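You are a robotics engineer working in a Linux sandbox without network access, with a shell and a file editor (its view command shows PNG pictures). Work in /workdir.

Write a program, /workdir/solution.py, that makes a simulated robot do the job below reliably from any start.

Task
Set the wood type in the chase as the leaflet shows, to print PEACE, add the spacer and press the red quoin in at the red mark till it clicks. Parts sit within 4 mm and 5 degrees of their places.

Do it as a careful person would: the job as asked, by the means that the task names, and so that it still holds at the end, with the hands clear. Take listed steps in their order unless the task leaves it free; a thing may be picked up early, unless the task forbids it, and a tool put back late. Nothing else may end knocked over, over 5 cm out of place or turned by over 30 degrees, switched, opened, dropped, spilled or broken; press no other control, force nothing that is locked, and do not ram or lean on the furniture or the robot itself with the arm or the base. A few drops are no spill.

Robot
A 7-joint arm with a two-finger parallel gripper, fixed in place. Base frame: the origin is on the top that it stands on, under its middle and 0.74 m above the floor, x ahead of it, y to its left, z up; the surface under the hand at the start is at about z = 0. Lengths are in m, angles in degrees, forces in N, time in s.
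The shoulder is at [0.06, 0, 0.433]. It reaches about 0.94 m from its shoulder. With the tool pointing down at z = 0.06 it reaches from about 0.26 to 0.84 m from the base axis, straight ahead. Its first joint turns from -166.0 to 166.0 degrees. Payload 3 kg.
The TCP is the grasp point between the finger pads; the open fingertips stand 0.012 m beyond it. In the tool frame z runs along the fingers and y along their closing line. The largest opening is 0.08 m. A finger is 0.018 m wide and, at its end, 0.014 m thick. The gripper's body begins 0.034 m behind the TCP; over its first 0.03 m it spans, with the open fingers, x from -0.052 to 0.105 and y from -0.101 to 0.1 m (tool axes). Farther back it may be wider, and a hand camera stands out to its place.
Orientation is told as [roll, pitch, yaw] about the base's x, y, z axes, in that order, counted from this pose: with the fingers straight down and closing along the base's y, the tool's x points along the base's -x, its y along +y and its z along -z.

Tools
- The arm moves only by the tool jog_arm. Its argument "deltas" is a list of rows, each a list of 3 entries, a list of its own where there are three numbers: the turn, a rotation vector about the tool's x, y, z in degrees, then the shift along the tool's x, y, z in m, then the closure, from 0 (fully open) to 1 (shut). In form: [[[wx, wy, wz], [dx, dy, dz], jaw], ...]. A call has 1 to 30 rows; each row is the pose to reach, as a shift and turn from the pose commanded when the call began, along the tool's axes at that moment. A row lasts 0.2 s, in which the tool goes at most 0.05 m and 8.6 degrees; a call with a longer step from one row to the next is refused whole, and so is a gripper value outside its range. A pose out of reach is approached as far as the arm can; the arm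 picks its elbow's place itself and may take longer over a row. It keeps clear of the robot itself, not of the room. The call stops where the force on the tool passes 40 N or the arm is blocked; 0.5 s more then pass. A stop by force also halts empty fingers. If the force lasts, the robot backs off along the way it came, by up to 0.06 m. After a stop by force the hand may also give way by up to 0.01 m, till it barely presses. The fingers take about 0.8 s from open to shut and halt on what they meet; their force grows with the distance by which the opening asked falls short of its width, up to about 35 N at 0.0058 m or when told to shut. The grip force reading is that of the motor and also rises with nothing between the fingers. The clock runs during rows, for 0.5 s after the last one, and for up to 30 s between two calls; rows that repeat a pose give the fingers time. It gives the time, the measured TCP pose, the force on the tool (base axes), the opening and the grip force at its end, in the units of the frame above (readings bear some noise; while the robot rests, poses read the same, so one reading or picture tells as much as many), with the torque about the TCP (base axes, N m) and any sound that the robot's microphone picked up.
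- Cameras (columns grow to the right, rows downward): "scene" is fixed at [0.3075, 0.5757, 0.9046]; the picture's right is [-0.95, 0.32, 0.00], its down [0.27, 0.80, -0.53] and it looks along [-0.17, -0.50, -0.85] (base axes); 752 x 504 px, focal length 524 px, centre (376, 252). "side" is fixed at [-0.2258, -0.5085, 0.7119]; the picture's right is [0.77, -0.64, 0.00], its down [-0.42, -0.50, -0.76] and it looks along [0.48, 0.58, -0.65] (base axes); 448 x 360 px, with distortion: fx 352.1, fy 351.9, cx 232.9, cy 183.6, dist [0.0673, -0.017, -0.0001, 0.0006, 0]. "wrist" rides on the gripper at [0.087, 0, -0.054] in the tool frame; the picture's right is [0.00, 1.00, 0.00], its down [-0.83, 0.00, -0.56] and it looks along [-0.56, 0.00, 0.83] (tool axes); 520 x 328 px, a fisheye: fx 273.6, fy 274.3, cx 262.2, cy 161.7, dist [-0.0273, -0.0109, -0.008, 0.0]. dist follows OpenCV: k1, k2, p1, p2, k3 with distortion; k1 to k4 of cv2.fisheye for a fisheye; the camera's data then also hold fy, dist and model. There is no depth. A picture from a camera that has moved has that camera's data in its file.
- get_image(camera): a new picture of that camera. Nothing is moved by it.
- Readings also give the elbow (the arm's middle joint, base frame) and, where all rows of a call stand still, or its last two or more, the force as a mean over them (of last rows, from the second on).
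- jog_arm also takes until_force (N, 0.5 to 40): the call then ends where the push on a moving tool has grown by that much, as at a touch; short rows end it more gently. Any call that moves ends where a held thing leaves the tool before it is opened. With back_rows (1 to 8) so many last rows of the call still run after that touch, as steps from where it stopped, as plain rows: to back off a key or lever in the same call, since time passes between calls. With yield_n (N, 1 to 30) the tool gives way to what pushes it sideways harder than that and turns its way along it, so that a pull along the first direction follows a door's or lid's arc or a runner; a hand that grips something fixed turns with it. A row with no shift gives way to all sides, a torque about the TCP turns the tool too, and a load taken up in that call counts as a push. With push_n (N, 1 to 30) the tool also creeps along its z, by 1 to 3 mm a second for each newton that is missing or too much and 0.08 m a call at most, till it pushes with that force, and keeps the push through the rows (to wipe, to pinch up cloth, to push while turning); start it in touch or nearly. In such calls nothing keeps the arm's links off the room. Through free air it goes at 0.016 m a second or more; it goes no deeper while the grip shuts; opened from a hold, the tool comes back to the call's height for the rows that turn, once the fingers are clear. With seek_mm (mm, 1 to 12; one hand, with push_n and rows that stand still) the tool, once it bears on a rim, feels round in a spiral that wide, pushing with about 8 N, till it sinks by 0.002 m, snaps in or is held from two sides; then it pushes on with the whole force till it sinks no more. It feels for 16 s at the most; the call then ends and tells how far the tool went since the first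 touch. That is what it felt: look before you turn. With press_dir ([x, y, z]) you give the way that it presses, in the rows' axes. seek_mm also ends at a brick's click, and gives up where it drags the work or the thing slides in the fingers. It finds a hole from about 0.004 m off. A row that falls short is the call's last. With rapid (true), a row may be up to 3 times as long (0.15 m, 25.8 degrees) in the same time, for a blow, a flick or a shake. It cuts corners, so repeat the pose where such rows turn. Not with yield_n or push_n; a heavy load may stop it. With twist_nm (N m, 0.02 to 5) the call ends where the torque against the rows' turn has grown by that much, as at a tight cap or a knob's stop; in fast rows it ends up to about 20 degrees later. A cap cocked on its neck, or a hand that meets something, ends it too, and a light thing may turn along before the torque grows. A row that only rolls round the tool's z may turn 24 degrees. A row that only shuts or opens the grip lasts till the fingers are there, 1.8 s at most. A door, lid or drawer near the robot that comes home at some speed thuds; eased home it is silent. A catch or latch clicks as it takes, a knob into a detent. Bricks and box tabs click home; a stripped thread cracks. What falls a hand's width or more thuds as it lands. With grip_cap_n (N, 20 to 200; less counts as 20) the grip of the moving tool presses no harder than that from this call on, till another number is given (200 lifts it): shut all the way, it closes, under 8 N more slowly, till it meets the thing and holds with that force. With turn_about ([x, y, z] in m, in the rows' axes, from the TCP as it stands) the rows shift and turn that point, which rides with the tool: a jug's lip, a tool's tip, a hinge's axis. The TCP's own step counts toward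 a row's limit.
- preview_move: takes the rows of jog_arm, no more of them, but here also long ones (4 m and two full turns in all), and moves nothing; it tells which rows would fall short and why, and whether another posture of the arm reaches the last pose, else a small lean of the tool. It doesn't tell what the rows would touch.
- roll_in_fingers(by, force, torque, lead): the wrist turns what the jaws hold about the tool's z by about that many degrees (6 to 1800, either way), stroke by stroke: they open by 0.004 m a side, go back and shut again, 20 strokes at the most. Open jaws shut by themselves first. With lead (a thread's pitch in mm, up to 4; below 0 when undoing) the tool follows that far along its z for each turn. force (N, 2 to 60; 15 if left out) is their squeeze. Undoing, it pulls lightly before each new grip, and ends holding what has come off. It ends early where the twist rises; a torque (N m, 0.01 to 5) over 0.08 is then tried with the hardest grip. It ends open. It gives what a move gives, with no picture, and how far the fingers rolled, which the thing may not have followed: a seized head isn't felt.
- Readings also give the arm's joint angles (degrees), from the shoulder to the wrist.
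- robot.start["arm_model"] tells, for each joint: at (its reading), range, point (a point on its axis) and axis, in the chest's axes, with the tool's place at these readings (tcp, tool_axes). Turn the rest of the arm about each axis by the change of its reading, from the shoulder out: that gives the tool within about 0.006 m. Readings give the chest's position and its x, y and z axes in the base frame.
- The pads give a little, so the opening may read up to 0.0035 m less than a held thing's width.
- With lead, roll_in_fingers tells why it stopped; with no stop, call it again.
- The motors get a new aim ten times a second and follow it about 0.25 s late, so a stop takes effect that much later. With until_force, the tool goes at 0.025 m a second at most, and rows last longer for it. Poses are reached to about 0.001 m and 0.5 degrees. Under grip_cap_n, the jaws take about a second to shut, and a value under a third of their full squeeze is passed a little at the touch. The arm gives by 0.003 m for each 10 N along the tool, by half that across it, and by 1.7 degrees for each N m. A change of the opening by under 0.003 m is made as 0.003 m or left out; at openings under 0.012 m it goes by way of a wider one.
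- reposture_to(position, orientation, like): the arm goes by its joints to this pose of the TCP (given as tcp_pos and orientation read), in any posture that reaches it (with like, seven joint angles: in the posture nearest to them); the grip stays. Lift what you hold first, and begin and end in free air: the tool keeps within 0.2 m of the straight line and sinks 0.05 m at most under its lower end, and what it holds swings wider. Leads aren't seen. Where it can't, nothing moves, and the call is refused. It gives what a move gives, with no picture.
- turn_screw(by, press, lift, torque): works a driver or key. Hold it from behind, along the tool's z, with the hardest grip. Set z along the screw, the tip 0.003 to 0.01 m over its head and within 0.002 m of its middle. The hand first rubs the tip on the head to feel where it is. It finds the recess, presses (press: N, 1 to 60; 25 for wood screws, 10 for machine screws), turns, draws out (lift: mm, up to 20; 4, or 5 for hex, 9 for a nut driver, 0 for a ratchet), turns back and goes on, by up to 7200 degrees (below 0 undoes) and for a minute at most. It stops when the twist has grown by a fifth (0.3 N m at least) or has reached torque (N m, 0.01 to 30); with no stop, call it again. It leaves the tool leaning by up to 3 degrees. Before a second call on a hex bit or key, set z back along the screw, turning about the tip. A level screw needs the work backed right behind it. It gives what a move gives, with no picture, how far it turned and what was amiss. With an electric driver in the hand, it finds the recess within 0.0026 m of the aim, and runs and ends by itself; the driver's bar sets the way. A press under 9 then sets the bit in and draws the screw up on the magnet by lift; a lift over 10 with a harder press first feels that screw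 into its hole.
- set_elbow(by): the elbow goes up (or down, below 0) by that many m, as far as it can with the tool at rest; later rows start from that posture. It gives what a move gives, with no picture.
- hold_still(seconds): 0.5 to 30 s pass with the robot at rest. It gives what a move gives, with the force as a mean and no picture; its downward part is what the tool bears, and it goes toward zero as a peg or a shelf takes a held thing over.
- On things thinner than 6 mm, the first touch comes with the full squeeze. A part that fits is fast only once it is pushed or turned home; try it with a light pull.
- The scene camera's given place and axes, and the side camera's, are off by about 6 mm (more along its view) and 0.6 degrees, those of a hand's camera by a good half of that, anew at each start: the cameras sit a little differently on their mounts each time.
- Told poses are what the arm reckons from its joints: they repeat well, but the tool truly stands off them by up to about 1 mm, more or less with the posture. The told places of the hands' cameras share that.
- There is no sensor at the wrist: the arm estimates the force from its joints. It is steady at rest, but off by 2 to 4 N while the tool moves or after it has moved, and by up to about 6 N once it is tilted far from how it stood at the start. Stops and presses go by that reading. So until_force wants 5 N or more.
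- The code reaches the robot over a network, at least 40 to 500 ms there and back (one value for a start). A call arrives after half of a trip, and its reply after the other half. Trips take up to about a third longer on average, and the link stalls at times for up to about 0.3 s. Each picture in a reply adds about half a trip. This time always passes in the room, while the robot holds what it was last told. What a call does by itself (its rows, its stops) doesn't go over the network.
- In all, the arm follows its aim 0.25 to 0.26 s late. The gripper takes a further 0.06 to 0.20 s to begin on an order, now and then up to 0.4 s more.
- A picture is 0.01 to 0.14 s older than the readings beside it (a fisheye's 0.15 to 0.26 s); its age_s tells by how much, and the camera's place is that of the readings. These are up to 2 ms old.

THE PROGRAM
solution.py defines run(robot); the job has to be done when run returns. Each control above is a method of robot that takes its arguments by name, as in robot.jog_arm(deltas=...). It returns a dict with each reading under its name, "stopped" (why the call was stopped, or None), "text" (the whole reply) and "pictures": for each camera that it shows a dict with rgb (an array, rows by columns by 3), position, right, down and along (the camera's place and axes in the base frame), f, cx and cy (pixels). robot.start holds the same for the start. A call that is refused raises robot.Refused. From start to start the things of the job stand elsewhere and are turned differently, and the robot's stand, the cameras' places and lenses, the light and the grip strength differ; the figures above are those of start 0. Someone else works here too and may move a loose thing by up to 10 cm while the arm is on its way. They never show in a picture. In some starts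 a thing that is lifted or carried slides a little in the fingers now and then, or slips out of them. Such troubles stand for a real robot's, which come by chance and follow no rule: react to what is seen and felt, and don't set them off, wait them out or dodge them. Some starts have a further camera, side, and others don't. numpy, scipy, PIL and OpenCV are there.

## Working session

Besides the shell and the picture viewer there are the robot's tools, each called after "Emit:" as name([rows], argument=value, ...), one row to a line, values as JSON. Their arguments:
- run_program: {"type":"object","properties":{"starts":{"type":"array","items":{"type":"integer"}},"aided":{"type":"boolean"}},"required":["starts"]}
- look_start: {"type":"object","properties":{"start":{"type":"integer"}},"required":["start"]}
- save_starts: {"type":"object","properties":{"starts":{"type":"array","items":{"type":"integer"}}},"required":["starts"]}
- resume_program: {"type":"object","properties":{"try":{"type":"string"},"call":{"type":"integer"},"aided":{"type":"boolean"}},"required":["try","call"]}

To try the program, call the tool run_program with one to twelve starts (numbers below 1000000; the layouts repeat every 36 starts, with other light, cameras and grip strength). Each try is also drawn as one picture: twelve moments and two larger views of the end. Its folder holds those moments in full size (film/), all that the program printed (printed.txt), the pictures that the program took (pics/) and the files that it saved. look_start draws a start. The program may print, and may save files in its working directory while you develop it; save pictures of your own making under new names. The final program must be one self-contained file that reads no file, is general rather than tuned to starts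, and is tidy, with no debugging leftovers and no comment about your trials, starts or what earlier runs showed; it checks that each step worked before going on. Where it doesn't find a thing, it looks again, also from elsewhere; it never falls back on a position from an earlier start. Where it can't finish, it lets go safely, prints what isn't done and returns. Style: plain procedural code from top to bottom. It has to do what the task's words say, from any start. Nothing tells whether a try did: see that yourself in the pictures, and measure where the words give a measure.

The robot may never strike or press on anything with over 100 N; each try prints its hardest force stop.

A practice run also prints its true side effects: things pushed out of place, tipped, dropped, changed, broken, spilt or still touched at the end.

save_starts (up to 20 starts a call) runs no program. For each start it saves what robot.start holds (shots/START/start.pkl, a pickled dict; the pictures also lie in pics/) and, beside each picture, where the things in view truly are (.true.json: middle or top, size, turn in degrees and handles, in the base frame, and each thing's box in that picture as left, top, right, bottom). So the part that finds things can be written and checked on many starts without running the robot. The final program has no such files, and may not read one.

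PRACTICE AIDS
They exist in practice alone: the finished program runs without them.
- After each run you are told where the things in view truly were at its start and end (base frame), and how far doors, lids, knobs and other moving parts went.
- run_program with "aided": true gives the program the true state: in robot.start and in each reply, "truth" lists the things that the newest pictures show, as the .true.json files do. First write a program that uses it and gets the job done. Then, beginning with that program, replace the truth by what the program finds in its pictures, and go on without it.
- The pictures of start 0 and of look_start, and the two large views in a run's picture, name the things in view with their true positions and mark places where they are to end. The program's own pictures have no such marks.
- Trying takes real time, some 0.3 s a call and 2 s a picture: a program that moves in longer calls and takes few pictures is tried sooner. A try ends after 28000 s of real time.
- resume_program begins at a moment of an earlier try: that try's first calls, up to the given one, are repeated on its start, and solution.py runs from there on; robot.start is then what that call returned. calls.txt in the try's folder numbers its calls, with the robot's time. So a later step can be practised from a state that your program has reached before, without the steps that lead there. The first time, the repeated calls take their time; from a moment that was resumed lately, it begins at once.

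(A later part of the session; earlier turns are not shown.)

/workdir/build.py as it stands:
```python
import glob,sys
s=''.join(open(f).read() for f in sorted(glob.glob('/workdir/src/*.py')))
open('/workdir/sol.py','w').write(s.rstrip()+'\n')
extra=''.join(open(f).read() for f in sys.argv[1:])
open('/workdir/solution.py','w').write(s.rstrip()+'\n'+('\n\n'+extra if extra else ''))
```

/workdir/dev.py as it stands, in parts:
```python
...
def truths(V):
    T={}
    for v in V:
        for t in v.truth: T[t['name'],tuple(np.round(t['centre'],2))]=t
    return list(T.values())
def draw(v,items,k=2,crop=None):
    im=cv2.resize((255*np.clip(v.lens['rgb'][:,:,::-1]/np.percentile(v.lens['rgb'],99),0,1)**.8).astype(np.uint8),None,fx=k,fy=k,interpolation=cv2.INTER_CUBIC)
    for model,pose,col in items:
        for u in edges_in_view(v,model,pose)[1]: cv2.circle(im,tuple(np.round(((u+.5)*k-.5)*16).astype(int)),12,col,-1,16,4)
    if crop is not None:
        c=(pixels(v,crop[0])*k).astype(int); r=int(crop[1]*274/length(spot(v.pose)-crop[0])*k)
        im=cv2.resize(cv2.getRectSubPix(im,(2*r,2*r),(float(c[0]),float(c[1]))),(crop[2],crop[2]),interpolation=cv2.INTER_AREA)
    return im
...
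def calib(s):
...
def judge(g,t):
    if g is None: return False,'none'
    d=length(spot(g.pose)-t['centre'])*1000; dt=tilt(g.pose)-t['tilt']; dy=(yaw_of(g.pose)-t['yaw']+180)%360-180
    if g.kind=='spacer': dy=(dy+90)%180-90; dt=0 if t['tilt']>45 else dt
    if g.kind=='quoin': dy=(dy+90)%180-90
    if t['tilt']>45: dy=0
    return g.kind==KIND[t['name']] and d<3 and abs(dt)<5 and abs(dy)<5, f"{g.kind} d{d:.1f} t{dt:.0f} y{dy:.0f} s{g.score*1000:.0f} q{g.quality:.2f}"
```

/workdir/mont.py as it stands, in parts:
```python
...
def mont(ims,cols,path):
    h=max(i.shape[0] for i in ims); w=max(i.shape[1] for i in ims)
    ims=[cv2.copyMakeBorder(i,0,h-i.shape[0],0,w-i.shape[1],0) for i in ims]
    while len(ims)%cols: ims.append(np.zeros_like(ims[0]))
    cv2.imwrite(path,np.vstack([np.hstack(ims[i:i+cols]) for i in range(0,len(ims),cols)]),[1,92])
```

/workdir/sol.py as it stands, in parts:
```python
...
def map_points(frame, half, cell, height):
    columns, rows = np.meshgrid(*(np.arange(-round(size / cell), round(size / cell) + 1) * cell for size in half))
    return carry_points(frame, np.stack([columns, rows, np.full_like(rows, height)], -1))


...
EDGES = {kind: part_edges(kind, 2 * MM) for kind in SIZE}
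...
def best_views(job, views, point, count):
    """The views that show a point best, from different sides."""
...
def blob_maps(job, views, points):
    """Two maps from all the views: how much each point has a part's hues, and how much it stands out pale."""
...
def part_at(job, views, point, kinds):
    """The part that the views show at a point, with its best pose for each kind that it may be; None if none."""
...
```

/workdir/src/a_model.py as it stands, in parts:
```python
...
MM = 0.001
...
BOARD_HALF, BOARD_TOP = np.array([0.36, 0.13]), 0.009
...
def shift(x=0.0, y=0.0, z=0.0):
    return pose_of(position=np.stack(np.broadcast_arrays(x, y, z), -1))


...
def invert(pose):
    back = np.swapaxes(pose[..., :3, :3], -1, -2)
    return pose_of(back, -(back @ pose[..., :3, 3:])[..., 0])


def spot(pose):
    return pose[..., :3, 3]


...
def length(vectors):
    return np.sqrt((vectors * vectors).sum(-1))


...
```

```bash
cd /workdir && cat src/c_camera.py && cat src/d_parts.py
```

```text
# ---------------------------------------------------------------- pictures
def project(lens, points):
    """Pixels of points that are given in the camera's frame."""
    x, y, z = points[..., 0], points[..., 1], points[..., 2]
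    k = lens.get("dist", np.zeros(5))
    if lens.get("model") == "fisheye":
        radius = np.hypot(x, y) + 1e-9
        angle = np.minimum(np.arctan2(radius, z), 1.3)
        square = angle * angle
        scale = angle * (1 + square * (k[0] + square * (k[1] + square * (k[2] + square * k[3])))) / radius
    else:
        z = np.maximum(z, 0.01)
        square = np.minimum((x * x + y * y) / (z * z), 2)
        scale = (1 + square * (k[0] + square * (k[1] + square * k[4]))) / z
    return np.stack([lens["cx"] + lens["f"] * x * scale, lens["cy"] + lens.get("fy", lens["f"]) * y * scale], -1)


def pixels(view, points):
    return project(view.lens, (points - spot(view.pose)) @ view.pose[:3, :3])


def sample(image, at):
    """The image's values at pixel positions (..., 2); zero outside."""
    count = at.size // 2
    rows = np.zeros((count // 256 + 1, 256, 2), np.float32)
    rows.reshape(-1, 2)[:count] = at.reshape(-1, 2)
    values = cv2.remap(image, rows, None, cv2.INTER_LINEAR).reshape((-1,) + image.shape[2:])
    return values[:count].reshape(at.shape[:-1] + image.shape[2:])


def paint(image, at, value):
    cv2.fillPoly(image, [np.round(at * 16).astype(np.int32)], value, shift=4)


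def paint_solid(image, view, pose, half, value):
    corners = carry_points(pose, corners_of(half))
    at = pixels(view, np.concatenate([corners, ((corners[:, None] + corners) / 2).reshape(-1, 3)]))
    paint(image, cv2.convexHull(at.astype(np.float32))[:, 0], value)


def camera_pose(picture):
    axes = np.stack([picture["right"], picture["down"], picture["along"]], 1)
    return pose_of(Rotation.from_matrix(axes).as_matrix(), picture["position"])


def make_view(job, camera, picture):
    """A picture as log colours, with its camera's pose and a mask of the pixels that show the scene."""
    view = SimpleNamespace(lens=picture, told=camera_pose(picture), tool=tool_pose(job), cues=None)
    view.pose = view.told @ nudge(job.mount) if camera == "wrist" else view.told
    view.colour = np.log(cv2.GaussianBlur(picture["rgb"].astype(np.float32), (0, 0), 0.6) + 12)
    view.valid = np.zeros(picture["rgb"].shape[:2], np.float32)
    view.valid[3:-3, 3:-3] = 1
    if camera == "wrist":
        rows, columns = np.indices(view.valid.shape)
        view.valid *= np.hypot(columns - picture["cx"], rows - picture["cy"]) < 0.92 * picture["f"]
        for y in np.arange(-0.1, 0.11, 0.04):
            paint_solid(view.valid, view, view.tool @ shift(0.015, y, -0.04), np.array([0.005, 0.02, 0.007]), 0)
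        for side, (thick, low, high) in [(side, finger) for side in (-1, 1) for finger in FINGER_SOLIDS]:
            middle = shift(0, side * (job.reply["gripper_width"] + thick * MM) / 2, (low + high) * MM / 2)
            paint_solid(view.valid, view, view.tool @ middle, np.array([23, thick + 4, high - low + 3]) * MM / 2, 0)
    return view


def take_view(job, camera="wrist"):
    take_reply(job, job.robot.hold_still(seconds=0.5))
    return make_view(job, camera, job.robot.get_image(camera=camera)["pictures"][camera])


def seen_by(view, points, solids=()):
    """Whether each point shows in the view."""
    shown = sample(view.valid, pixels(view, points)) > 0.99
    return shown & ~hidden(spot(view.pose)[None], points.reshape(-1, 3), solids).reshape(shown.shape)


# ---------------------------------------------------------------- fitting models to edges
# A model is a stack of edge samples. Each holds a point, the edge's direction, the direction toward its lighter
# side (zero if unknown) and two normals that both have to face the camera for the edge to show.
def edge(start, end, lighter, normals, spacing):
    count = max(1, int(round(length(end - start) / spacing)))
    points = start + (end - start) * ((np.arange(count) + 0.5) / count)[:, None]
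    return np.array([[point, unit(end - start), lighter, *normals] for point in points])


def relief_edges(outline, low, high, spacing, lighter_outside=1, hole=False):
    """The visible border of a raised shape: the foot of the walls that face the camera, the top of the others."""
    outline = np.c_[outline, np.zeros(len(outline))]
    following = np.roll(outline, -1, 0)
    sense = np.sign(np.cross(outline, following)[:, 2].sum()) * (-1 if hole else 1)
    edges = []
    for start, end in zip(outline, following):
        out = sense * unit(np.cross(end - start, Z))
        edges += [edge(start + low * Z, end + low * Z, out * lighter_outside, (out, Z), spacing),
                  edge(start + high * Z, end + high * Z, out * lighter_outside, (-out, Z), spacing)]
    return np.concatenate(edges)


def rectangle(half):
    return np.array([(-1, -1), (1, -1), (1, 1), (-1, 1)]) * half


CHASE_EDGES = np.concatenate([relief_edges(rectangle(RAILS_HALF), FLOOR, RAIL_TOP, 5 * MM),
                              relief_edges(rectangle(CHANNEL_HALF), FLOOR, RAIL_TOP - 1.5 * MM, 5 * MM, hole=True)])
BOARD_EDGES = relief_edges(rectangle(BOARD_HALF), 0, BOARD_TOP, 15 * MM, lighter_outside=0)


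def edges_in_view(view, model, pose, solids=()):
    """The model's samples that show, with their pixels and their normals in the picture (toward the lighter side)."""
    sight = unit(spot(invert(pose) @ view.pose) - model[:, 0])
    model = model[((model[:, 3:] * sight[:, None]).sum(-1) > [0, 0.05]).all(1)]
    points = carry_points(pose, model[:, 0])
    at, ahead, aside = (pixels(view, carry_points(pose, model[:, 0] + step * 1e-4))
                        for step in (0, model[:, 1], model[:, 2]))
    normals = unit(ahead - at)[:, ::-1] * [1, -1]
    normals *= np.where(((aside - at) * normals).sum(1) < 0, -1, 1)[:, None]
    shown = seen_by(view, points + unit(spot(view.pose) - points) * 2 * MM, solids)
    return model[shown], at[shown], normals[shown]


def match_edges(view, model, pose, reach, solids=()):
    """Search along each sample's normal, up to reach metres away, for the edge in the picture."""
    model, at, normals = edges_in_view(view, model, pose, solids)
    span = max(1.5, reach * view.lens["f"] / length(spot(view.pose) - spot(pose)))
    offsets = np.arange(-np.ceil(span * 2) - 2, np.ceil(span * 2) + 2.1) / 2
    line = at[:, None] + normals[:, None] * offsets[:, None]
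    profile = sum(sample(view.colour, line + k * (normals[:, ::-1] * [1, -1])[:, None]) for k in (-1.2, 0, 1.2)) / 3
    change = profile[:, 2:] - profile[:, :-2]
    strength = length(change) * (sample(view.valid, line[:, 1:-1]) > 0.99)
    peaks = (strength[:, 1:-1] >= strength[:, 2:]) & (strength[:, 1:-1] > strength[:, :-2])
    peaks &= (change[:, 1:-1, :2].sum(-1) > 0) | (length(model[:, 2]) == 0)[:, None]
    merit = peaks * np.sqrt(strength[:, 1:-1]) * np.exp(-0.5 * (offsets[2:-2] / span) ** 2)
    best, rows = merit.argmax(1) + 1, np.arange(len(at))
    before, peak, after = (strength[rows, best + k] for k in (-1, 0, 1))
    found = offsets[best + 1] + 0.25 * (after - before) / np.maximum(2 * peak - before - after, 1e-6)
    good = (merit.max(1) > 0) & (peak > 0.02)
    weights = np.minimum(peak / 0.12, 1)
    return model[good, 0], (at + normals * found[:, None])[good], normals[good], weights[good], span, len(at)


def fit_edges(views, model, pose, doubt, reaches, solids=(), mount=None):
    """Move a model until its edges lie on those of the views.

    doubt holds how far the pose may be off along and about its own axes (m, degrees; zero holds it fast). With
    mount, the wrist camera's mounting error is fitted along. Returns the pose, the mount and the share that fits.
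    """
    spread = np.r_[doubt[:3], np.radians(doubt[3:]), [] if mount is None else [4 * MM] * 3 + [0.008] * 3]
    free = np.nonzero(spread)[0]
    values = np.zeros(len(spread))
    if mount is not None:
        values[6:] = mount / spread[6:]

    def misses(values, matches):
        placed = pose @ nudge((values * spread)[:6])
        eyes = [view.pose if mount is None else view.told @ nudge((values * spread)[6:]) for view in views]
        return np.concatenate([((project(view.lens, carry_points(invert(eye) @ placed, match[0])) - match[1])
                                * match[2]).sum(1) for view, eye, match in zip(views, eyes, matches)])

    for reach in reaches:
        matches = [match_edges(view, model, pose @ nudge((values * spread)[:6]), reach, solids) for view in views]
        trust = np.concatenate([match[3] for match in matches])
        scale = np.concatenate([np.full(len(match[3]), match[4] / 3) for match in matches])
        miss = misses(values, matches)
        slopes = np.stack([misses(values + 1e-3 * np.eye(len(values))[i], matches) - miss for i in free], 1) / 1e-3
        step = np.zeros(len(free))
        for _ in range(4):
            weighted = slopes.T * trust / (scale ** 2 + (miss + slopes @ step) ** 2) / 4
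            step = -np.linalg.solve(weighted @ slopes + np.eye(len(free)), weighted @ miss + values[free])
        values[free] += step
        for view in views if mount is not None else []:
            view.pose = view.told @ nudge((values * spread)[6:])
    share = (np.abs(miss + slopes @ step) < 1).sum() / max(10, sum(match[5] for match in matches))
    return pose @ nudge((values * spread)[:6]), (values * spread)[6:], share


# ---------------------------------------------------------------- finding the board, the chase and the leaflet
def map_points(frame, half, cell, height):
    columns, rows = np.meshgrid(*(np.arange(-round(size / cell), round(size / cell) + 1) * cell for size in half))
    return carry_points(frame, np.stack([columns, rows, np.full_like(rows, height)], -1))


def map_slopes(features):
    features = cv2.GaussianBlur(features, (0, 0), 1)
    return np.stack([cv2.Sobel(features, -1, 1, 0), cv2.Sobel(features, -1, 0, 1)], -1) / 8


def search_board(job, views, frame, half, cell, yaws):
    """Correlate the board's warm outline and the chase's dark rails with the views. Returns the pose and its lead."""
    points, evidence, cover = map_points(frame, half, cell, FLOOR), 0, 0.5
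    for view in views:
        colour = sample(view.colour, pixels(view, points))
        shown = cv2.erode(seen_by(view, points, room_solids(job)[:1]).astype(np.float32), np.ones((7, 7)))
        slopes = map_slopes(np.dstack([colour[..., 0] - colour[..., 2], colour[..., 1] / 2]))
        evidence = evidence + slopes / (length(slopes) + 0.05)[..., None] * shown[..., None, None]
        cover = cover + shown
    evidence = (evidence / np.sqrt(cover)[..., None, None]).reshape(points.shape[:2] + (4,)).astype(np.float32)
    found = []
    for yaw in yaws:
        extent = np.abs(turn(Z, yaw)[:2, :2]) @ BOARD_HALF + 5 * cell
        on_board = np.abs(map_points(turn(Z, -yaw), extent, cell, 0))[..., :2]
        on_chase = np.abs(map_points(shift(*-CHASE_ON_BOARD) @ turn(Z, -yaw), extent, cell, 0))[..., :2]
        board, plate, rails, channel = (np.clip((size - where).min(-1) / cell + 0.5, 0, 1) for size, where in
                                        ((BOARD_HALF, on_board), (PLATE_HALF, on_chase), (RAILS_HALF, on_chase),
                                         (CHANNEL_HALF, on_chase)))
        template = map_slopes(np.dstack([board - plate, channel - rails]).astype(np.float32))
        scores = cv2.matchTemplate(evidence, template.reshape(board.shape + (4,)), cv2.TM_CCORR)
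        _, score, _, (column, row) = cv2.minMaxLoc(scores)
        x, y = (np.array([column, row]) - (np.array(scores.shape[::-1]) - 1) / 2) * cell
        found.append((score, frame @ flat(x, y, yaw)))
    score, pose = max(found, key=lambda entry: entry[0])
    return pose, score / max([other for other, rival in found if angle_between(pose, rival) > 20], default=score)


# ---------------------------------------------------------------- models of the parts
QUOIN_SECTION = [(8, 10.2), (-8, 10.2), (-8, -4.5), (-5, -10.5), (5, -10.5), (8, -4.5)]  # x and z in mm
QUOIN_STRIP = np.array([1.2, 17]) * MM


def section_of(kind):
    """The outline of a part's body as seen along its y axis, counter-clockwise in x and z."""
    if kind == "quoin":
        return np.array(QUOIN_SECTION) * MM
    relief = RELIEF if kind in GLYPHS else 0
    return rectangle((SIZE[kind][[0, 2]] - [0, relief]) / 2) - [0, relief / 2]


def part_edges(kind, spacing):
    corners = np.insert(section_of(kind), 1, 0, axis=1)
    following, end = np.roll(corners, -1, 0), SIZE[kind] * Y / 2
    normals = unit(np.cross(Y, following - corners))
    edges = []
    for corner, next_corner, normal, before in zip(corners, following, normals, np.roll(normals, 1, 0)):
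        for start, stop, other in ((corner - end, corner + end, before), (corner + end, next_corner + end, Y),
                                   (corner - end, next_corner - end, -Y)):
            pairs = [(-normal, other), (-other, normal)] + [(normal, other)] * bool(normal @ other < 0.7)
            edges += [edge(start, stop, np.zeros(3), pair, spacing) for pair in pairs]
    top = SIZE[kind][2] / 2
    for i, outline in enumerate(GLYPHS.get(kind, [])):
        edges.append(relief_edges(np.array(outline) * MM, top - RELIEF, top, spacing, hole=i > 0))
    if kind == "quoin":
        edges.append(relief_edges(rectangle(QUOIN_STRIP), top, top, spacing, lighter_outside=-1))
    return np.concatenate(edges)


def part_patches(kind, spacing):
    """Samples of a part's faces: their points, their normals (as long as the area they stand for) and their hues."""
    body = dict(spacer=METAL, quoin=RED).get(kind, WOOD)
    half = np.array([SIZE[kind][0] / 2, SIZE[kind][1] / 2, section_of(kind)[:, 1].max()])
    patches = []
    for axis, side in [(axis, side) for axis in range(3) for side in (-1, 1)]:
        printed = kind in GLYPHS and (axis, side) == (2, 1)
        counts = np.ceil(2 * half / spacing * (2 if printed else 1)).astype(int)
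        ticks = [[side] if i == axis else (np.arange(counts[i]) * 2 + 1) / counts[i] - 1 for i in range(3)]
        points = np.stack(grid(*ticks), -1) * half
        normal = side * np.eye(3)[axis] * 4 * half.prod() / half[axis] / len(points)
        for point in points:
            inked = printed and sum(cv2.pointPolygonTest(np.float32(outline), point[:2] / MM, False) > 0
                                    for outline in GLYPHS[kind]) == 1
            hue = dict(fir=GREEN, star=RED).get(kind, INK) if inked else body
            patches.append([*(point + inked * RELIEF * Z), *normal, hue])
    return np.array(patches)


INK, RED, GREEN, WOOD, METAL = range(2, 7)  # channels of a cue image, after two for the edges' direction
EDGES = {kind: part_edges(kind, 2 * MM) for kind in SIZE}
ROUGH_EDGES = {kind: part_edges(kind, 5 * MM) for kind in SIZE}
PATCHES = {kind: part_patches(kind, 8 * MM) for kind in SIZE}
FACES = [np.eye(4), turn(X, 90), turn(X, -90), turn(Y, 90), turn(Y, -90), turn(Y, 180)]
RESTS = [(kind, shift(z=np.abs(face[2, :3]) @ SIZE[kind] / 2) @ face)
         for kind in SIZE for face in FACES[:2 if kind == "spacer" else 6]]
EDGE_COST, HUE_WEIGHT = 0.25, 0.15 / MM


def ramp(values, low, high):
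    return np.clip((values - low) / (high - low), 0, 1)


def cues_of(job, colour, valid, blur):
    """An image of cues: the edges' doubled direction, then how much each pixel speaks for or against each hue."""
    across, down = (cv2.Sobel(colour, -1, *order) / 8 for order in ((1, 0), (0, 1)))
    doubled = np.dstack([(down * down - across * across).sum(-1), -2 * (across * down).sum(-1)])
    slope = np.sqrt(length(doubled)) + 1e-6
    crest = ramp(slope / cv2.dilate(slope, np.ones((3, 3))), 0.5, 0.9)
    edges = unit(doubled) * (crest * ramp(np.log(slope), np.log(0.018), np.log(0.11)))[..., None]
    edges = cv2.GaussianBlur(edges, (0, 0), blur) * np.hypot(1, 1.5 * blur)
    red, green, blue = np.moveaxis(cv2.GaussianBlur(colour, (0, 0), 0.8) - job.board_colour, -1, 0)
    warm, rosy = (red + green) / 2 - blue, red - 1.5 * green + blue / 2
    reddish, greenish = ramp(rosy, 0.15, 0.35), ramp(-rosy, 0.12, 0.3)
    plain = 1 - reddish - greenish
    wood, grey, dark = plain * ramp(warm, 0.03, 0.17), plain * ramp(-warm, 0.02, 0.15), ramp(-green, 0.1, 0.6)
    metal = 0.5 + 0.1 * grey - 0.5 * np.maximum(1 - plain + wood, grey * ramp(-green, 0.6, 1))
    hues = np.dstack([grey * (0.3 + 0.7 * dark), reddish, greenish, wood, metal]) - 0.5
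    return (np.dstack([edges / np.maximum(length(edges), 1)[..., None], hues]) * valid[..., None]).astype(np.float32)


def view_cues(job, view):
    if view.cues is None:
        view.cues = cues_of(job, view.colour, view.valid, 0.7)
    return view.cues


def doubled_direction(vectors):
    x, y = np.moveaxis(unit(vectors), -1, 0)
    return np.stack([x * x - y * y, 2 * x * y], -1)


def agreement(job, views, kind, pose, solids=()):
    """How well the views bear out a part at a pose: as a sum over its edges and faces, and as a share of the best."""
    total, best, weights = 0, 1e-9, 1e-9
    for view in views:
        eye = spot(invert(pose) @ view.pose)
        model, at, normals = edges_in_view(view, EDGES[kind], pose, solids)
        lengths = 2 * MM * length(np.cross(model[:, 1], unit(eye)))
        support = -(sample(view_cues(job, view), at)[:, :2] * doubled_direction(normals)).sum(1)
        points = carry_points(pose, PATCHES[kind][:, :3])
        areas = np.maximum(PATCHES[kind][:, 3:6] @ unit(eye), 0) * seen_by(view, points, solids) * HUE_WEIGHT
        hues = sample(view_cues(job, view), pixels(view, points))[np.arange(len(points)), PATCHES[kind][:, 6].astype(int)]
        weight = length(eye) ** -2
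        total += weight * (lengths @ (support - EDGE_COST) + areas @ hues)
        best += weight * (lengths.sum() * (1 - EDGE_COST) + areas.sum() * (0.1 if kind == "spacer" else 0.5))
        weights += weight
    return total / weights, total / best


# ---------------------------------------------------------------- finding parts
def lowest(kind, poses):
    return poses[..., 2, 3] - np.abs(poses[..., 2, :3]) @ SIZE[kind] / 2


def beyond_board(job, points):
    """How far points lie outside the board's outline (below 0: inside), along the board's x and y."""
    return np.abs(carry_points(invert(job.board), points)[..., :2]) - BOARD_HALF


def supports_at(job, point):
    """Frames under a point whose z = 0 plane a part may lie on: board, table, slopes over an edge, the chase."""
    beyond = beyond_board(job, point[None])[0]
    on_chase = (np.abs(carry_points(invert(job.chase), point[None])[0, :2]) - RAILS_HALF).max()
    heights = [BOARD_TOP] * bool(beyond.max() < 0.012 and on_chase > 0) + [0] * bool(beyond.max() > 0)
    heights += [FLOOR, RAIL_TOP] * bool(on_chase < 0.01)
    frames = [shift(*point[:2], height) @ turn(Z, yaw_of(job.board)) for height in heights]
    if -0.012 < beyond.max() < 0.035:
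        out = job.board[:3, beyond.argmax()] * np.sign(job.board[:3, beyond.argmax()] @ (point - spot(job.board)))
        rim = shift(*(point - out * beyond.max())[:2], BOARD_TOP) @ turn(Z, np.degrees(np.arctan2(out[1], out[0])))
        frames += [rim @ turn(Y, slope) @ shift(beyond.max() - 0.002) for slope in (15, 25)]
    return frames


def rest_scores(job, view, support, rests, yaws, steps, cell):
    """One view's rough agreement with each rest (kind and face) at each yaw and each step on a support."""
    level, reach = 0.016, 22
    at = pixels(view, map_points(support, np.full(2, (reach + steps) * cell), cell / 2, level))
    cues = cues_of(job, sample(view.colour, at), sample(view.valid, at) > 0.99, 1.3)[::2, ::2]
    windows = np.lib.stride_tricks.sliding_window_view(cues, (2 * steps + 1,) * 2, (0, 1))
    windows = windows.reshape(-1, (2 * steps + 1) ** 2)
    eye = spot(invert(support) @ view.pose)

    def on_map(points):
        return eye[:2] + (points[..., :2] - eye[:2]) * (eye[2] - level) / (eye[2] - points[..., 2:])

    def cells(points):
        x, y = np.moveaxis(np.clip(np.rint(on_map(points) / cell).astype(int) + reach, 0, 2 * reach), -1, 0)
        return (y * (2 * reach + 1) + x) * cues.shape[2]

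    scores = []
    for kind, rest in rests:
        poses, model, patches = turn(Z, yaws) @ rest, ROUGH_EDGES[kind], PATCHES[kind]
        sight = unit(spot(invert(poses) @ pose_of(position=eye)))
        row, index = np.nonzero((sight @ model[:, 3].T > 0) & (sight @ model[:, 4].T > 0.05))
        points, along = (np.einsum("nij,nj->ni", poses[row, :3, :3], model[index, i]) for i in (0, 1))
        points += spot(rest)
        lengths = 4.5 * MM * length(np.cross(along, unit(eye)))
        direction = doubled_direction(on_map(points + along * 1e-4) - on_map(points)) * lengths[:, None]
        areas = sight @ patches[:, 3:6].T * HUE_WEIGHT
        facing = np.nonzero(areas > 0)
        hue_cells = cells(carry_points(poses, patches[:, :3])[facing]) + patches[facing[1], 6].astype(int)
        entries = np.r_[direction[:, 0], direction[:, 1], areas[facing]].astype(np.float32)
        places = np.r_[row, row, facing[0]], np.r_[cells(points), cells(points) + 1, hue_cells]
        templates = csr_matrix((entries, places), (len(yaws), len(windows)))
        scores.append(templates @ windows - EDGE_COST * np.bincount(row, lengths, len(yaws))[:, None])
    return np.array(scores)


def refine_part(job, views, kind, pose, support, solids=()):
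    """Fit a rough pose to the edges: flat on a level support, in all six ways on a slope."""
    level = support[2, 2] > 0.999
    frame = pose_of(support[:3, :3], spot(pose))
    model = EDGES[kind] @ (invert(frame) @ pose)[:3, :3].T
    doubt = [4 * MM, 4 * MM, 0, 0, 0, 8] if level else [4 * MM, 4 * MM, 2 * MM, 3, 8, 8]
    return fit_edges(views, model, frame, doubt, np.array([3, 2, 1.2, 1]) * MM, solids)[0] @ invert(frame) @ pose


def plausible(job, kind, poses, support):
    """Whether parts at these poses could lie still on the support."""
    beyond = beyond_board(job, spot(poses)).max(-1)
    if support[2, 2] < 0.999:
        return (np.abs(lowest(kind, poses)) < 4 * MM) & (beyond > -2 * MM)
    return beyond > 6 * MM if support[2, 3] < MM else beyond < 4 * MM


def guesses_at(job, views, point, kinds, solids=()):
    """The likeliest kinds and poses of a part near a point, best first."""
    rests, yaws, steps, cell = [rest for rest in RESTS if rest[0] in kinds], np.arange(0, 360, 10), 7, 2 * MM
    y, x = grid(*[np.arange(-steps, steps + 1) * cell] * 2)
    weights = unit(np.array([1 / length(spot(view.pose) - point) for view in views])) ** 2
    rough = []
    for support in supports_at(job, point):
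        scores = sum(weight * rest_scores(job, view, support, rests, yaws, steps, cell)
                     for view, weight in zip(views, weights))
        for (kind, rest), score in zip(rests, scores):
            for _ in range(2):
                row, column = np.divmod(np.argsort(-score.ravel())[:60], len(x))
                poses = support @ flat(x[column], y[column], yaws[row]) @ rest
                for i in np.nonzero(plausible(job, kind, poses, support))[0][:1]:
                    rough.append((score[row[i], column[i]], kind, poses[i], support))
                score[np.abs((yaws - yaws[row[0]] + 180) % 360 - 180) < 45] = -1
    guesses = []
    for score, kind, pose, support in sorted(rough, key=lambda entry: -entry[0])[:12]:
        if score > 0.6 * max(entry[0] for entry in rough):
            pose = refine_part(job, views, kind, pose, support, solids)
            score, quality = agreement(job, views, kind, pose, solids)
            guesses.append(SimpleNamespace(kind=kind, pose=pose, score=score, quality=quality))
    return sorted(guesses, key=lambda guess: -guess.score)
```

```bash
cd /workdir && cat src/e_look.py && cat dev.py && cat hook_data.py hook_rec.py fake.py t2.py
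```

```text
# ---------------------------------------------------------------- choosing views
def view_worth(job, eyes, points, distance):
    """How well cameras at these poses would show each point, and the directions that they see it from."""
    at = project(job.lens, carry_points(invert(eyes), points)) - [job.lens["cx"], job.lens["cy"]]
    inside = np.clip(np.minimum(0.8 - length(at) / job.lens["f"], 0.2 - at[..., 1] / job.lens["f"]) * 12, 0, 1)
    inside *= np.clip((job.lens["cy"] + at[..., 1]) / 25, 0, 1)
    sight = spot(eyes)[:, None] - points
    near = np.minimum(1, distance / length(sight)) ** 2
    steep = np.interp(unit(sight)[..., 2], [0.35, 0.65, 0.94, 1], [0, 1, 1, 0.4])
    return inside * near * steep * ~hidden(spot(eyes), points, room_solids(job)), unit(sight)


def look_at(job, points, distance, views):
    """Take the wrist view that adds most to what the given views show of the points. Returns it, or None."""
    aims = points[np.unique(np.linspace(0, len(points) - 1, 15).astype(int))]
    index, bearing, tilt, away = grid(np.arange(len(aims)), np.arange(0, 360, 30 if len(aims) > 1 else 15),
                                      [-24, -10, 4, 18], [0.95 * distance, 1.2 * distance])
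    focus = carry_points(job.wrist_camera, away[:, None] * unit(np.array([0, -0.12, 1])))
    tools = pose_of(position=aims[index]) @ turn(Z, bearing) @ DOWN @ turn(Y, tilt) @ pose_of(position=-focus)
    joints, strain, gap = check_ways(tools[:, None], job.reply["gripper_width"], all_solids(job))
    able = np.isfinite(strain) & (gap > 0.012)
    joints, strain = joints[able, 0], strain[able]
    worth, sight = view_worth(job, tools[able] @ job.wrist_camera, points, distance)
    for view in views:
        had, direction = view_worth(job, view.pose[None], points, distance)
        worth *= 1 - had * (0.5 + 0.45 * np.exp(5 * ((sight * direction).sum(-1) - 1)))
    effort = strain / 8 + length((joints - joint_angles(job)) * [1, 1, 1, 1, 0.5, 0.5, 0.3]) / 600
    for choice in np.argsort(-worth.sum(1) / (1 + effort))[:40:5]:
        if travel(job, joints[choice]):
            return take_view(job)
    return None


def board_area(job, margin):
    """Points that cover the board and the table around it."""
    x, y = grid(np.linspace(-1, 1, 21) * (BOARD_HALF[0] + margin), np.linspace(-BOARD_HALF[1] - margin, 0.17, 9))
    return carry_points(job.board, np.c_[x, y, np.full_like(x, 0.02)])


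def leaflet_poses(job, x, foot, yaw):
    return job.board @ flat(x, foot, yaw) @ turn(X, 90 - LEAFLET_LEAN) @ shift(y=LEAFLET_HALF[1])


def set_board(job, pose):
    job.board, job.chase = pose, pose @ shift(*CHASE_ON_BOARD)


def best_views(job, views, point, count):
    """The views that show a point best, from different sides."""
    worth, sight = view_worth(job, np.array([view.pose for view in views]), point[None], 0.1)
    worth, chosen = worth[:, 0] + [1e-3 * seen_by(view, point[None], room_solids(job))[0] for view in views], []
    while len(chosen) < count and worth.max() > 0:
        chosen.append(worth.argmax())
        worth *= 1 - np.exp(8 * (sight[:, 0] @ sight[chosen[-1], 0] - 1))
        worth[chosen] = 0
    return [views[i] for i in chosen]


def board_colour(job, views):
    points = board_area(job, -0.01)
    points = points[(beyond_board(job, points).max(1) < -0.005)]
    return np.median(np.concatenate([sample(view.colour, pixels(view, points))[seen_by(view, points, all_solids(job))]
                                     for view in views]), 0).astype(np.float32)


def blob_maps(job, views, points):
    """Two maps from all the views: how much each point has a part's hues, and how much it stands out pale."""
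    total, weights = 0, 0.03
    for view in views:
        shown = seen_by(view, points, room_solids(job))
        colour = sample(view.colour, pixels(view, points))
        around = cv2.medianBlur(np.uint8(colour * 45), 25) / 45
        red, green, blue = np.moveaxis(cv2.blur(colour, (3, 3)) - around, -1, 0)
        pale = ramp(np.maximum(np.minimum(green, blue), blue - red + np.minimum(green, 0) / 4), 0.02, 0.2)
        hues = cues_of(job, colour, shown, 1)[..., INK:METAL] + 0.5
        weight = view_worth(job, view.pose[None], points.reshape(-1, 3), 0.28)[0].reshape(shown.shape) + 0.01
        weight *= cv2.erode(np.float32(shown), np.ones((3, 3)))
        total, weights = total + np.dstack([hues, pale]) * weight[..., None], weights + weight
    ink, *hues, pale = np.moveaxis(total / weights[..., None], -1, 0)
    off_chase = (np.abs(carry_points(invert(job.chase), points)[..., :2]) - PLATE_HALF).max(-1) > 0.008
    coloured = np.max(hues, 0)
    amid = np.maximum(cv2.dilate(ramp(coloured, 0.4, 0.9), np.ones((11, 11))), beyond_board(job, points).max(-1) < -0.01)
    return np.minimum(ramp(coloured, 0.15, 0.6) + ramp(ink, 0.2, 0.5) * off_chase * amid, 1), pale * (1 - coloured)


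def part_at(job, views, point, kinds):
    """The part that the views show at a point, with its best pose for each kind that it may be; None if none."""
    views = best_views(job, views, point, 4)
    others = [(part.pose, SIZE[part.kind] / 2, 0) for part in job.parts if length(spot(part.pose) - point) > 0.025]
    guesses = guesses_at(job, views, point, kinds, room_solids(job) + others) if views else []
    if guesses and length((spot(guesses[0].pose) - point)[:2]) > 0.01:
        guesses += guesses_at(job, views, spot(guesses[0].pose), kinds, room_solids(job) + others)
    guesses = sorted((guess for guess in guesses if guess.quality > 0.15), key=lambda guess: -guess.score)
    if not guesses:
        return None
    return SimpleNamespace(kind=guesses[0].kind, pose=guesses[0].pose, guesses=guesses, placed=False)


def find_parts(job, views):
    """Add the parts that the views show and that are not known yet."""
    points = map_points(job.board, BOARD_HALF + 0.16, 3 * MM, 0.022)
    for blobs, kinds, least in zip(blob_maps(job, views, points), (COLOURED, ["spacer"]), (0.3, 0.06)):
        for _ in range(16):
            for part in job.parts:
                blobs[(np.abs(carry_points(invert(part.pose), points)) < SIZE[part.kind] / 2 + 8 * MM).all(-1)] = 0
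            smooth = cv2.GaussianBlur(blobs, (0, 0), 3.5)
            if smooth.max() < least:
                break
            point = points.reshape(-1, 3)[smooth.argmax()]
            blobs[length(points - point) < 0.018] = 0
            part = part_at(job, views, point, kinds)
            if part and all(length(spot(part.pose) - spot(other.pose)) > 0.018 for other in job.parts):
                job.parts.append(part)


def find_leaflet(job, views):
    """Place the leaflet's face where its outline meets the most edges. Returns the pose and the share that fits."""
    model = relief_edges(rectangle(LEAFLET_HALF), 0, 0, 0.02, lighter_outside=0)
    x, foot, yaw = grid(np.arange(-0.2, 0.15, 0.007), np.arange(0.15, 0.25, 0.004), np.arange(-6, 6.1, 1.5))
    poses, score = leaflet_poses(job, x, foot, yaw), 0
    for view in views:
        edges = np.ascontiguousarray(cues_of(job, view.colour, view.valid, 2)[..., :2])
        at, ahead = (pixels(view, carry_points(poses, model[::2, 0] + step * model[::2, 1])) for step in (0, 1e-4))
        score = score + (sample(edges, at) * doubled_direction(ahead - at)).sum((1, 2))
    doubt = [6 * MM, 4 * MM, 4 * MM, 0.5, 1, 1]
    return fit_edges(views, model, poses[score.argmax()], doubt, np.array([6, 4, 3]) * MM, room_solids(job)[:6])[::2]


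from sol import *; import sol,time,pickle,sys,lay; from mont import mont
def mkjob(st):
    return SimpleNamespace(reply=st,mount=np.zeros(6),board=None,fixed_eyes=[],parts=[],clicked=False)
def trueboard(s):
    c,yaw,_=lay.board(s); return flat(c[0],c[1],yaw)
def perr(a,b):
    d=invert(b)@a; return (spot(d)*1000).round(1).tolist(),round(float(angle_between(a,b)),1)
import glob
RECS={int(f.split('start')[1].split('/')[0]):f for f in sorted(glob.glob('/workdir/runs/01[56]_start*/rec.pkl'))}
def load(s,f=None):
    L=pickle.load(open(f or RECS[s],'rb')); st=L[0][3]; job=mkjob(st); job.lens=st['pictures']['wrist']
    job.wrist_camera=invert(tool_pose(job))@camera_pose(job.lens)
    job.first=[make_view(job,c,p) for c,p in st['pictures'].items()]; V=[]
    for n,tag,k,o in L[1:]:
        if 'tcp_pos' in o: job.reply=o
        if n=='get_image':
            v=make_view(job,k['camera'],o['pictures'][k['camera']]); v.tag=tag; v.truth=[dict(t,name=lay.short(t['name'])) for t in o.get('truth',[])]; v.width=job.reply['gripper_width']; V.append(v)
    return job,V
def truths(V):
    T={}
    for v in V:
        for t in v.truth: T[t['name'],tuple(np.round(t['centre'],2))]=t
    return list(T.values())
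def draw(v,items,k=2,crop=None):
    im=cv2.resize((255*np.clip(v.lens['rgb'][:,:,::-1]/np.percentile(v.lens['rgb'],99),0,1)**.8).astype(np.uint8),None,fx=k,fy=k,interpolation=cv2.INTER_CUBIC)
    for model,pose,col in items:
        for u in edges_in_view(v,model,pose)[1]: cv2.circle(im,tuple(np.round(((u+.5)*k-.5)*16).astype(int)),12,col,-1,16,4)
    if crop is not None:
        c=(pixels(v,crop[0])*k).astype(int); r=int(crop[1]*274/length(spot(v.pose)-crop[0])*k)
        im=cv2.resize(cv2.getRectSubPix(im,(2*r,2*r),(float(c[0]),float(c[1]))),(crop[2],crop[2]),interpolation=cv2.INTER_AREA)
    return im
BOTH=np.concatenate([BOARD_EDGES,CHASE_EDGES]); BOTH[len(BOARD_EDGES):,0]+=CHASE_ON_BOARD
import os
def calib(s):
    job,V=load(s); W=[v for v in V if v.tag=='survey']; f=f'/workdir/cache/{s}.pkl'
    if not os.path.exists(f):
        set_board(job,trueboard(s)); job.leaflet=leaflet_poses(job,-.04,.17,0); job.leaflet_doubt=0
        p,m,sh=fit_edges(W,BOTH,job.board,[.01,.01,0,0,0,2],np.array([8,6,4,3,2,2])*MM,room_solids(job)[:6],job.mount)
        set_board(job,p); job.board_colour=np.zeros(3,np.float32); pickle.dump((p,m,find_leaflet(job,W)[0]),open(f,'wb'))
    p,job.mount,job.leaflet=pickle.load(open(f,'rb')); set_board(job,p); job.leaflet_doubt=0.004
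    for v in V: v.pose=v.told@nudge(job.mount)
    job.board_colour=board_colour(job,W)
    return job,V,W
KIND={k.lower():k for k in WIDTH}
def tilt(p): return np.degrees(np.arccos(np.clip(p[2,2],-1,1)))
def judge(g,t):
    if g is None: return False,'none'
    d=length(spot(g.pose)-t['centre'])*1000; dt=tilt(g.pose)-t['tilt']; dy=(yaw_of(g.pose)-t['yaw']+180)%360-180
    if g.kind=='spacer': dy=(dy+90)%180-90; dt=0 if t['tilt']>45 else dt
    if g.kind=='quoin': dy=(dy+90)%180-90
    if t['tilt']>45: dy=0
    return g.kind==KIND[t['name']] and d<3 and abs(dt)<5 and abs(dy)<5, f"{g.kind} d{d:.1f} t{dt:.0f} y{dy:.0f} s{g.score*1000:.0f} q{g.quality:.2f}"
def run(robot):
    robot=Rec(robot); t0=time.time()
    try: collect(robot)
    except Exception: traceback.print_exc()
    print('real',round(time.time()-t0),'in calls',round(robot.t),'calls',len(robot.log))
    pickle.dump(robot.log,open('rec.pkl','wb'))
def collect(robot):
    st=robot.start
    job=SimpleNamespace(robot=robot,reply=st,mount=np.zeros(6),board=None,parts=[],clicked=False,opening=OPEN,lens=st['pictures']['wrist'],
        fixed_eyes=[p['position'] for c,p in st['pictures'].items() if c!='wrist'])
    job.wrist_camera=invert(tool_pose(job))@camera_pose(job.lens)
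    V=[make_view(job,c,p) for c,p in st['pictures'].items()]
    set_board(job,search_board(job,V,shift(.35),(.8,1.0),.008,np.arange(0,360,3))[0])
    job.leaflet=leaflet_poses(job,-.04,.17,0); job.leaflet_doubt=.05
    W=[]; robot.tag='survey'
    for i in range(8):
        v=look_at(job,board_area(job,.07),.28,W)
        if v is None: print('no view'); break
        W.append(v)
        if i==2: set_board(job,search_board(job,W,job.board,(.46,.23),.003,np.arange(-4,4.1,1))[0]); job.leaflet=leaflet_poses(job,-.04,.17,0); job.leaflet_doubt=.02
    job.leaflet_doubt=.005
    T={}
    for n,tag,k,o in robot.log:
        for t in o.get('truth',[]):
            if any(w in t['name'] for w in('block','quoin')): T[t['name'],tuple(np.round(t['centre'],2))]=t
    T=list(T.values())
    for t in T: job.parts.append(SimpleNamespace(kind='N',pose=shift(*t['centre'])))
    rng=np.random.default_rng(int(abs(st['tcp_pos'][0])*1e4))
    for t in T:
        if t['name'] in('letter n block','letter r block'): continue
        if t['tilt']==0 and 'letter' in t['name'] and rng.random()<.6: continue
        p=np.array([t['centre']]); C=[]; robot.tag=t['name']
        for i in range(1 if t['tilt']==0 and 'spacer' not in t['name'] else 2):
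            v=look_at(job,p,.15,C)
            if v is None: print('no view',t['name']); break
            C.append(v)
import pickle, time, traceback
class Rec:
    def __init__(s, r): s.r=r; s.start=r.start; s.Refused=r.Refused; s.log=[('start','',{},r.start)]; s.tag=''; s.t=0
    def __getattr__(s, n):
        def f(**k):
            t=time.time()
            try: o=getattr(s.r,n)(**k)
            except s.r.Refused as e:
                print('REFUSED',n,str(e)[:200]); raise
            s.t+=time.time()-t
            s.log.append((n,s.tag,k,o))
            if o.get('stopped'): print('  stop:',n,o['stopped'][:70])
            return o
        return f
from dev import *
class Fake:
    class Refused(Exception): pass
    def __init__(s,n):
        s.start=dict(lay.start(n)); s.J=np.array(s.start['joint angles']); s.w=.08; s.n=0; s.truth=[dict(t,name=t['name']+' block') for t in lay.things(n) if t['size'][1]==.042]
        s.start['truth']=s.truth
        s.cam=invert(link_poses(s.J)[7])@camera_pose(s.start['pictures']['wrist'])
    def rep(s):
        T=link_poses(s.J)[7]
        return {'stopped':None,'tcp_pos':spot(T),'orientation':Rotation.from_matrix((T@DOWN)[:3,:3]).as_euler('xyz',degrees=True),'joint angles':s.J,'gripper_width':s.w}
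    def reposture_to(s,position,orientation,like): s.J=np.array(like); s.n+=1; return s.rep()
    def hold_still(s,seconds): return s.rep()
    def get_image(s,camera):
        C=link_poses(s.J)[7]@s.cam
        return dict(s.rep(),pictures={camera:dict(s.start['pictures']['wrist'],position=spot(C),right=C[:3,0],down=C[:3,1],along=C[:3,2])})
import os; os.environ['OMP_NUM_THREADS']=os.environ['OPENBLAS_NUM_THREADS']='1'
from dev import *; from multiprocessing import Pool; cv2.setNumThreads(0)
def one(s):
    job,V,W=calib(s); t0=time.time(); find_parts(job,W); out=[]; used=set()
    for t in truths(W):
        if t['name'] not in KIND: continue
        i=int(np.argmin([length(spot(p.pose)-t['centre']) for p in job.parts])); p=job.parts[i]
        if length(spot(p.pose)-t['centre'])>.02: out.append(f"MISS {t['name']}"); continue
        used.add(i); ok,txt=judge(p.guesses[0],t)
        if not ok or t['name']=='spacer': out.append(f"{'' if ok else 'BAD '}{t['name']}:{txt}")
    for i,p in enumerate(job.parts):
        if i not in used: out.append(f"FP {p.kind} {(spot(invert(job.board)@p.pose)*1000).round().astype(int)} s{p.guesses[0].score*1000:.0f} q{p.guesses[0].quality:.2f}")
    return f"{s} {time.time()-t0:.0f}s "+'; '.join(out)
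with Pool(2) as p: print('\n'.join(p.map(one,sorted(RECS),1)))
```

```bash
cd /workdir && cat lay.py mont.py base.py && sed -n 1,200p exp.py && ls runs | tail -50
```

```text
import json,glob,pickle,sys,numpy as np
def short(n): return n.replace('letter ','').replace(' block','').replace(' ornament','').replace('spring ','').replace('type ','').replace('setting ','')
def things(s):
    seen={}
    for f in glob.glob(f'/workdir/shots/{s}/pics/*.true.json'):
        for t in json.load(open(f))['things']:
            seen[(short(t['name']),tuple(t.get('centre',[])))]=dict(t,name=short(t['name']))
    return list(seen.values())
def board(s):
    T=things(s); d={t['name']:t for t in T}
    for n,off in (('chase',(0,-0.045)),('board',(0,0)),('r',(0.215,0.08))):
        if n in d:
            a=np.radians(d[n]['yaw']); R=np.array([[np.cos(a),-np.sin(a)],[np.sin(a),np.cos(a)]])
            return np.array(d[n]['centre'][:2])-R@off,d[n]['yaw'],R
def start(s): return pickle.load(open(f'/workdir/shots/{s}/start.pkl','rb'))
import cv2,numpy as np,glob,sys
def mont(ims,cols,path):
    h=max(i.shape[0] for i in ims); w=max(i.shape[1] for i in ims)
    ims=[cv2.copyMakeBorder(i,0,h-i.shape[0],0,w-i.shape[1],0) for i in ims]
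    while len(ims)%cols: ims.append(np.zeros_like(ims[0]))
    cv2.imwrite(path,np.vstack([np.hstack(ims[i:i+cols]) for i in range(0,len(ims),cols)]),[1,92])
import numpy as np, cv2, pickle, time
from scipy.spatial.transform import Rotation as Rot
R0=np.diag([-1.,1,-1])
def rz(a): return Rot.from_euler('z',a,degrees=True).as_matrix()
def rx(a): return Rot.from_euler('x',a,degrees=True).as_matrix()
def ry(a): return Rot.from_euler('y',a,degrees=True).as_matrix()
def ori2R(o): return Rot.from_euler('xyz',o,degrees=True).as_matrix()@R0
def R2ori(R): return Rot.from_matrix(R@R0).as_euler('xyz',degrees=True)
class A: pass
def init(robot):
    A.robot=robot; A.r=robot.start; A.p=np.array(A.r['tcp_pos']); A.R=ori2R(A.r['orientation']); A.jaw=0.0
def move(p,R=None,jaw=None,step=0.04,astep=7,**kw):
    R=A.R if R is None else R; p=np.array(p,float)
    if jaw is not None: A.jaw=jaw
    while True:
        d=A.R.T@(p-A.p); w=Rot.from_matrix(A.R.T@R).as_rotvec(degrees=True)
        n=int(max(1,np.ceil(np.linalg.norm(d)/step),np.ceil(np.linalg.norm(w)/astep)))
        m=min(n,30)
        rows=[[list(w*(i+1)/n),list(d*(i+1)/n),A.jaw] for i in range(m)]
        A.r=A.robot.jog_arm(deltas=rows,**kw)
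        if A.r['stopped']:
            print('stopped',A.r['stopped']); A.p=np.array(A.r['tcp_pos']); A.R=ori2R(A.r['orientation']); return A.r
        A.p=A.p+A.R@d*m/n; A.R=A.R@Rot.from_rotvec(w*m/n,degrees=True).as_matrix()
        if m==n: return A.r
CAM_P=np.array([0.087,0,-0.054]); CAM_A=np.array([-0.5635,0,0.8261])
exec(open('/workdir/base.py').read()); exec(open('/workdir/kin.py').read())
def ok(J): return np.isfinite(J).all() and (J>LIM[:,0]+.3).all() and (J<LIM[:,1]-.3).all()
def sol(p,R):
    for d in (0,10,-10,20,-20,40,-40):
        J=ik(np.array(p,float),R,np.array(d))
        if ok(J): return J
def rep(p,R):
    J=sol(p,R)
    r=A.robot.reposture_to(position=[float(x) for x in p],orientation=[float(x) for x in R2ori(R)],like=[float(x) for x in J])
    A.r=r; A.p=np.array(p,float); A.R=R; return r
D=[]
def snap(name):
    r=A.robot.get_image(camera='wrist'); D.append((name,r)); return r
def show(tag,r=None):
    r=r or A.r
    print(tag,r['time_s'],((np.array(r['tcp_pos'])-A.p)@CR*1000).round(1),'z',r['tcp_pos'][2],'F',(np.array(r['contact_force'])@CR).round(1),'w',r['gripper_width'],r['finger_force'],r['stopped'],[l for l in r['text'].split('\n') if 'sound' in l or 'click' in l])
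def jaw(j,**k):
    A.jaw=j; A.r=A.robot.jog_arm(deltas=[[[0,0,0],[0,0,0],j]],**k); return A.r
CR=rz(-134.96); CP=np.array([.5087,.1805,0])
def truth(r,name): return [t for t in r['truth'] if name in t['name']]
def inchase(r): print([ (t['name'][:9],((np.array(t['centre'])-CP)@CR*1000).round(1).tolist(),t['yaw'],t['tilt']) for t in r['truth'] if any(k in t['name'] for k in('quoin','spacer','star','chase'))])
002_start1
004_start15
005_start15
006_start11
007_start11
008_start11
009_start11
010_start11
011_start11
012_start11
013_start11
014_start11
015_start0
015_start1
015_start6
016_start10
016_start13
016_start17
016_start2
016_start21
016_start25
016_start27
016_start28
016_start3
016_start32
016_start5
016_start8
```

View /workdir/start0/pics/000_scene.png

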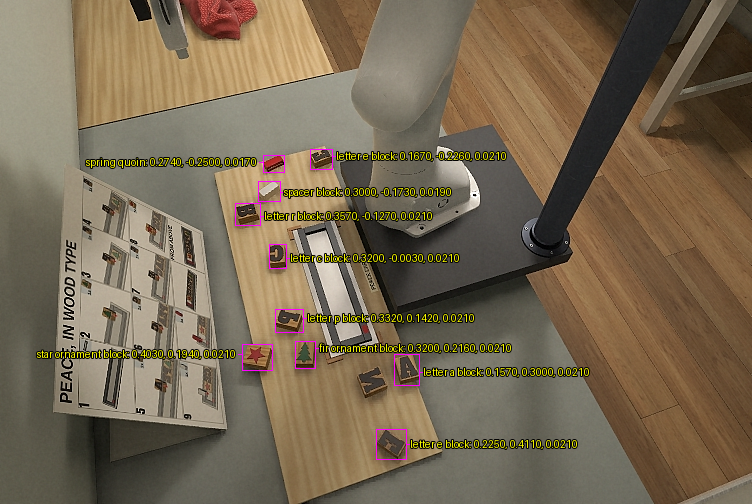

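```bash
cd /workdir && python3 build.py && cat > t3.py <<'EOF'
import os; os.environ['OMP_NUM_THREADS']=os.environ['OPENBLAS_NUM_THREADS']='1'
from dev import *
ims=[]
for s in (2,5,6,25):
    job,V,W=calib(s)
    t=[t for t in truths(W) if t['name']=='spacer'][0]; c=np.array(t['centre'])
    points = map_points(job.board, BOARD_HALF + 0.16, 3 * MM, 0.022)
    a,b=blob_maps(job,W,points)
    sm=cv2.GaussianBlur(b,(0,0),3.5)
    near=length(points-c)<.015
    p=part_at(job,W,c,['spacer'])
    print(s,t['tilt'],(spot(invert(job.board)@shift(*c))*1000).round(),sm[near].max(),judge(p.guesses[0] if p else None,t))
    im=np.dstack([b*255,sm*255*3,a*255]).clip(0,255).astype(np.uint8)
    i=np.unravel_index(length(points-c).argmin(),b.shape); cv2.circle(im,(int(i[1]),int(i[0])),12,(255,255,255))
    ims.append(cv2.resize(im[::-1],None,fx=2,fy=2))
    vs=best_views(job,W,c,4)
    ims.append(np.vstack([np.hstack([draw(v,[],2,(c,.06,175)) for v in vs[:4]]),np.hstack([draw(v,[(EDGES['spacer'],p.pose,(0,0,255))] if p else [],2,(c,.06,175)) for v in vs[:4]])]))
mont(ims,2,'v/a.jpg')
EOF
python3 t3.py
```

```text
2 20 [367.  50.  17.] 0.3182082494764891 (np.True_, 'spacer d2.2 t-2 y0 s54 q0.33')
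5 20 [367. 110.  16.] 0.006285474546167418 (np.True_, 'spacer d1.8 t-2 y0 s28 q0.19')
6 20 [  66. -142.   15.] 0.3688884693119541 (np.True_, 'spacer d1.6 t-1 y-0 s73 q0.50')
25 18 [245. 141.  16.] 0.2677685263848892 (np.True_, 'spacer d0.9 t-1 y1 s67 q0.54')
```

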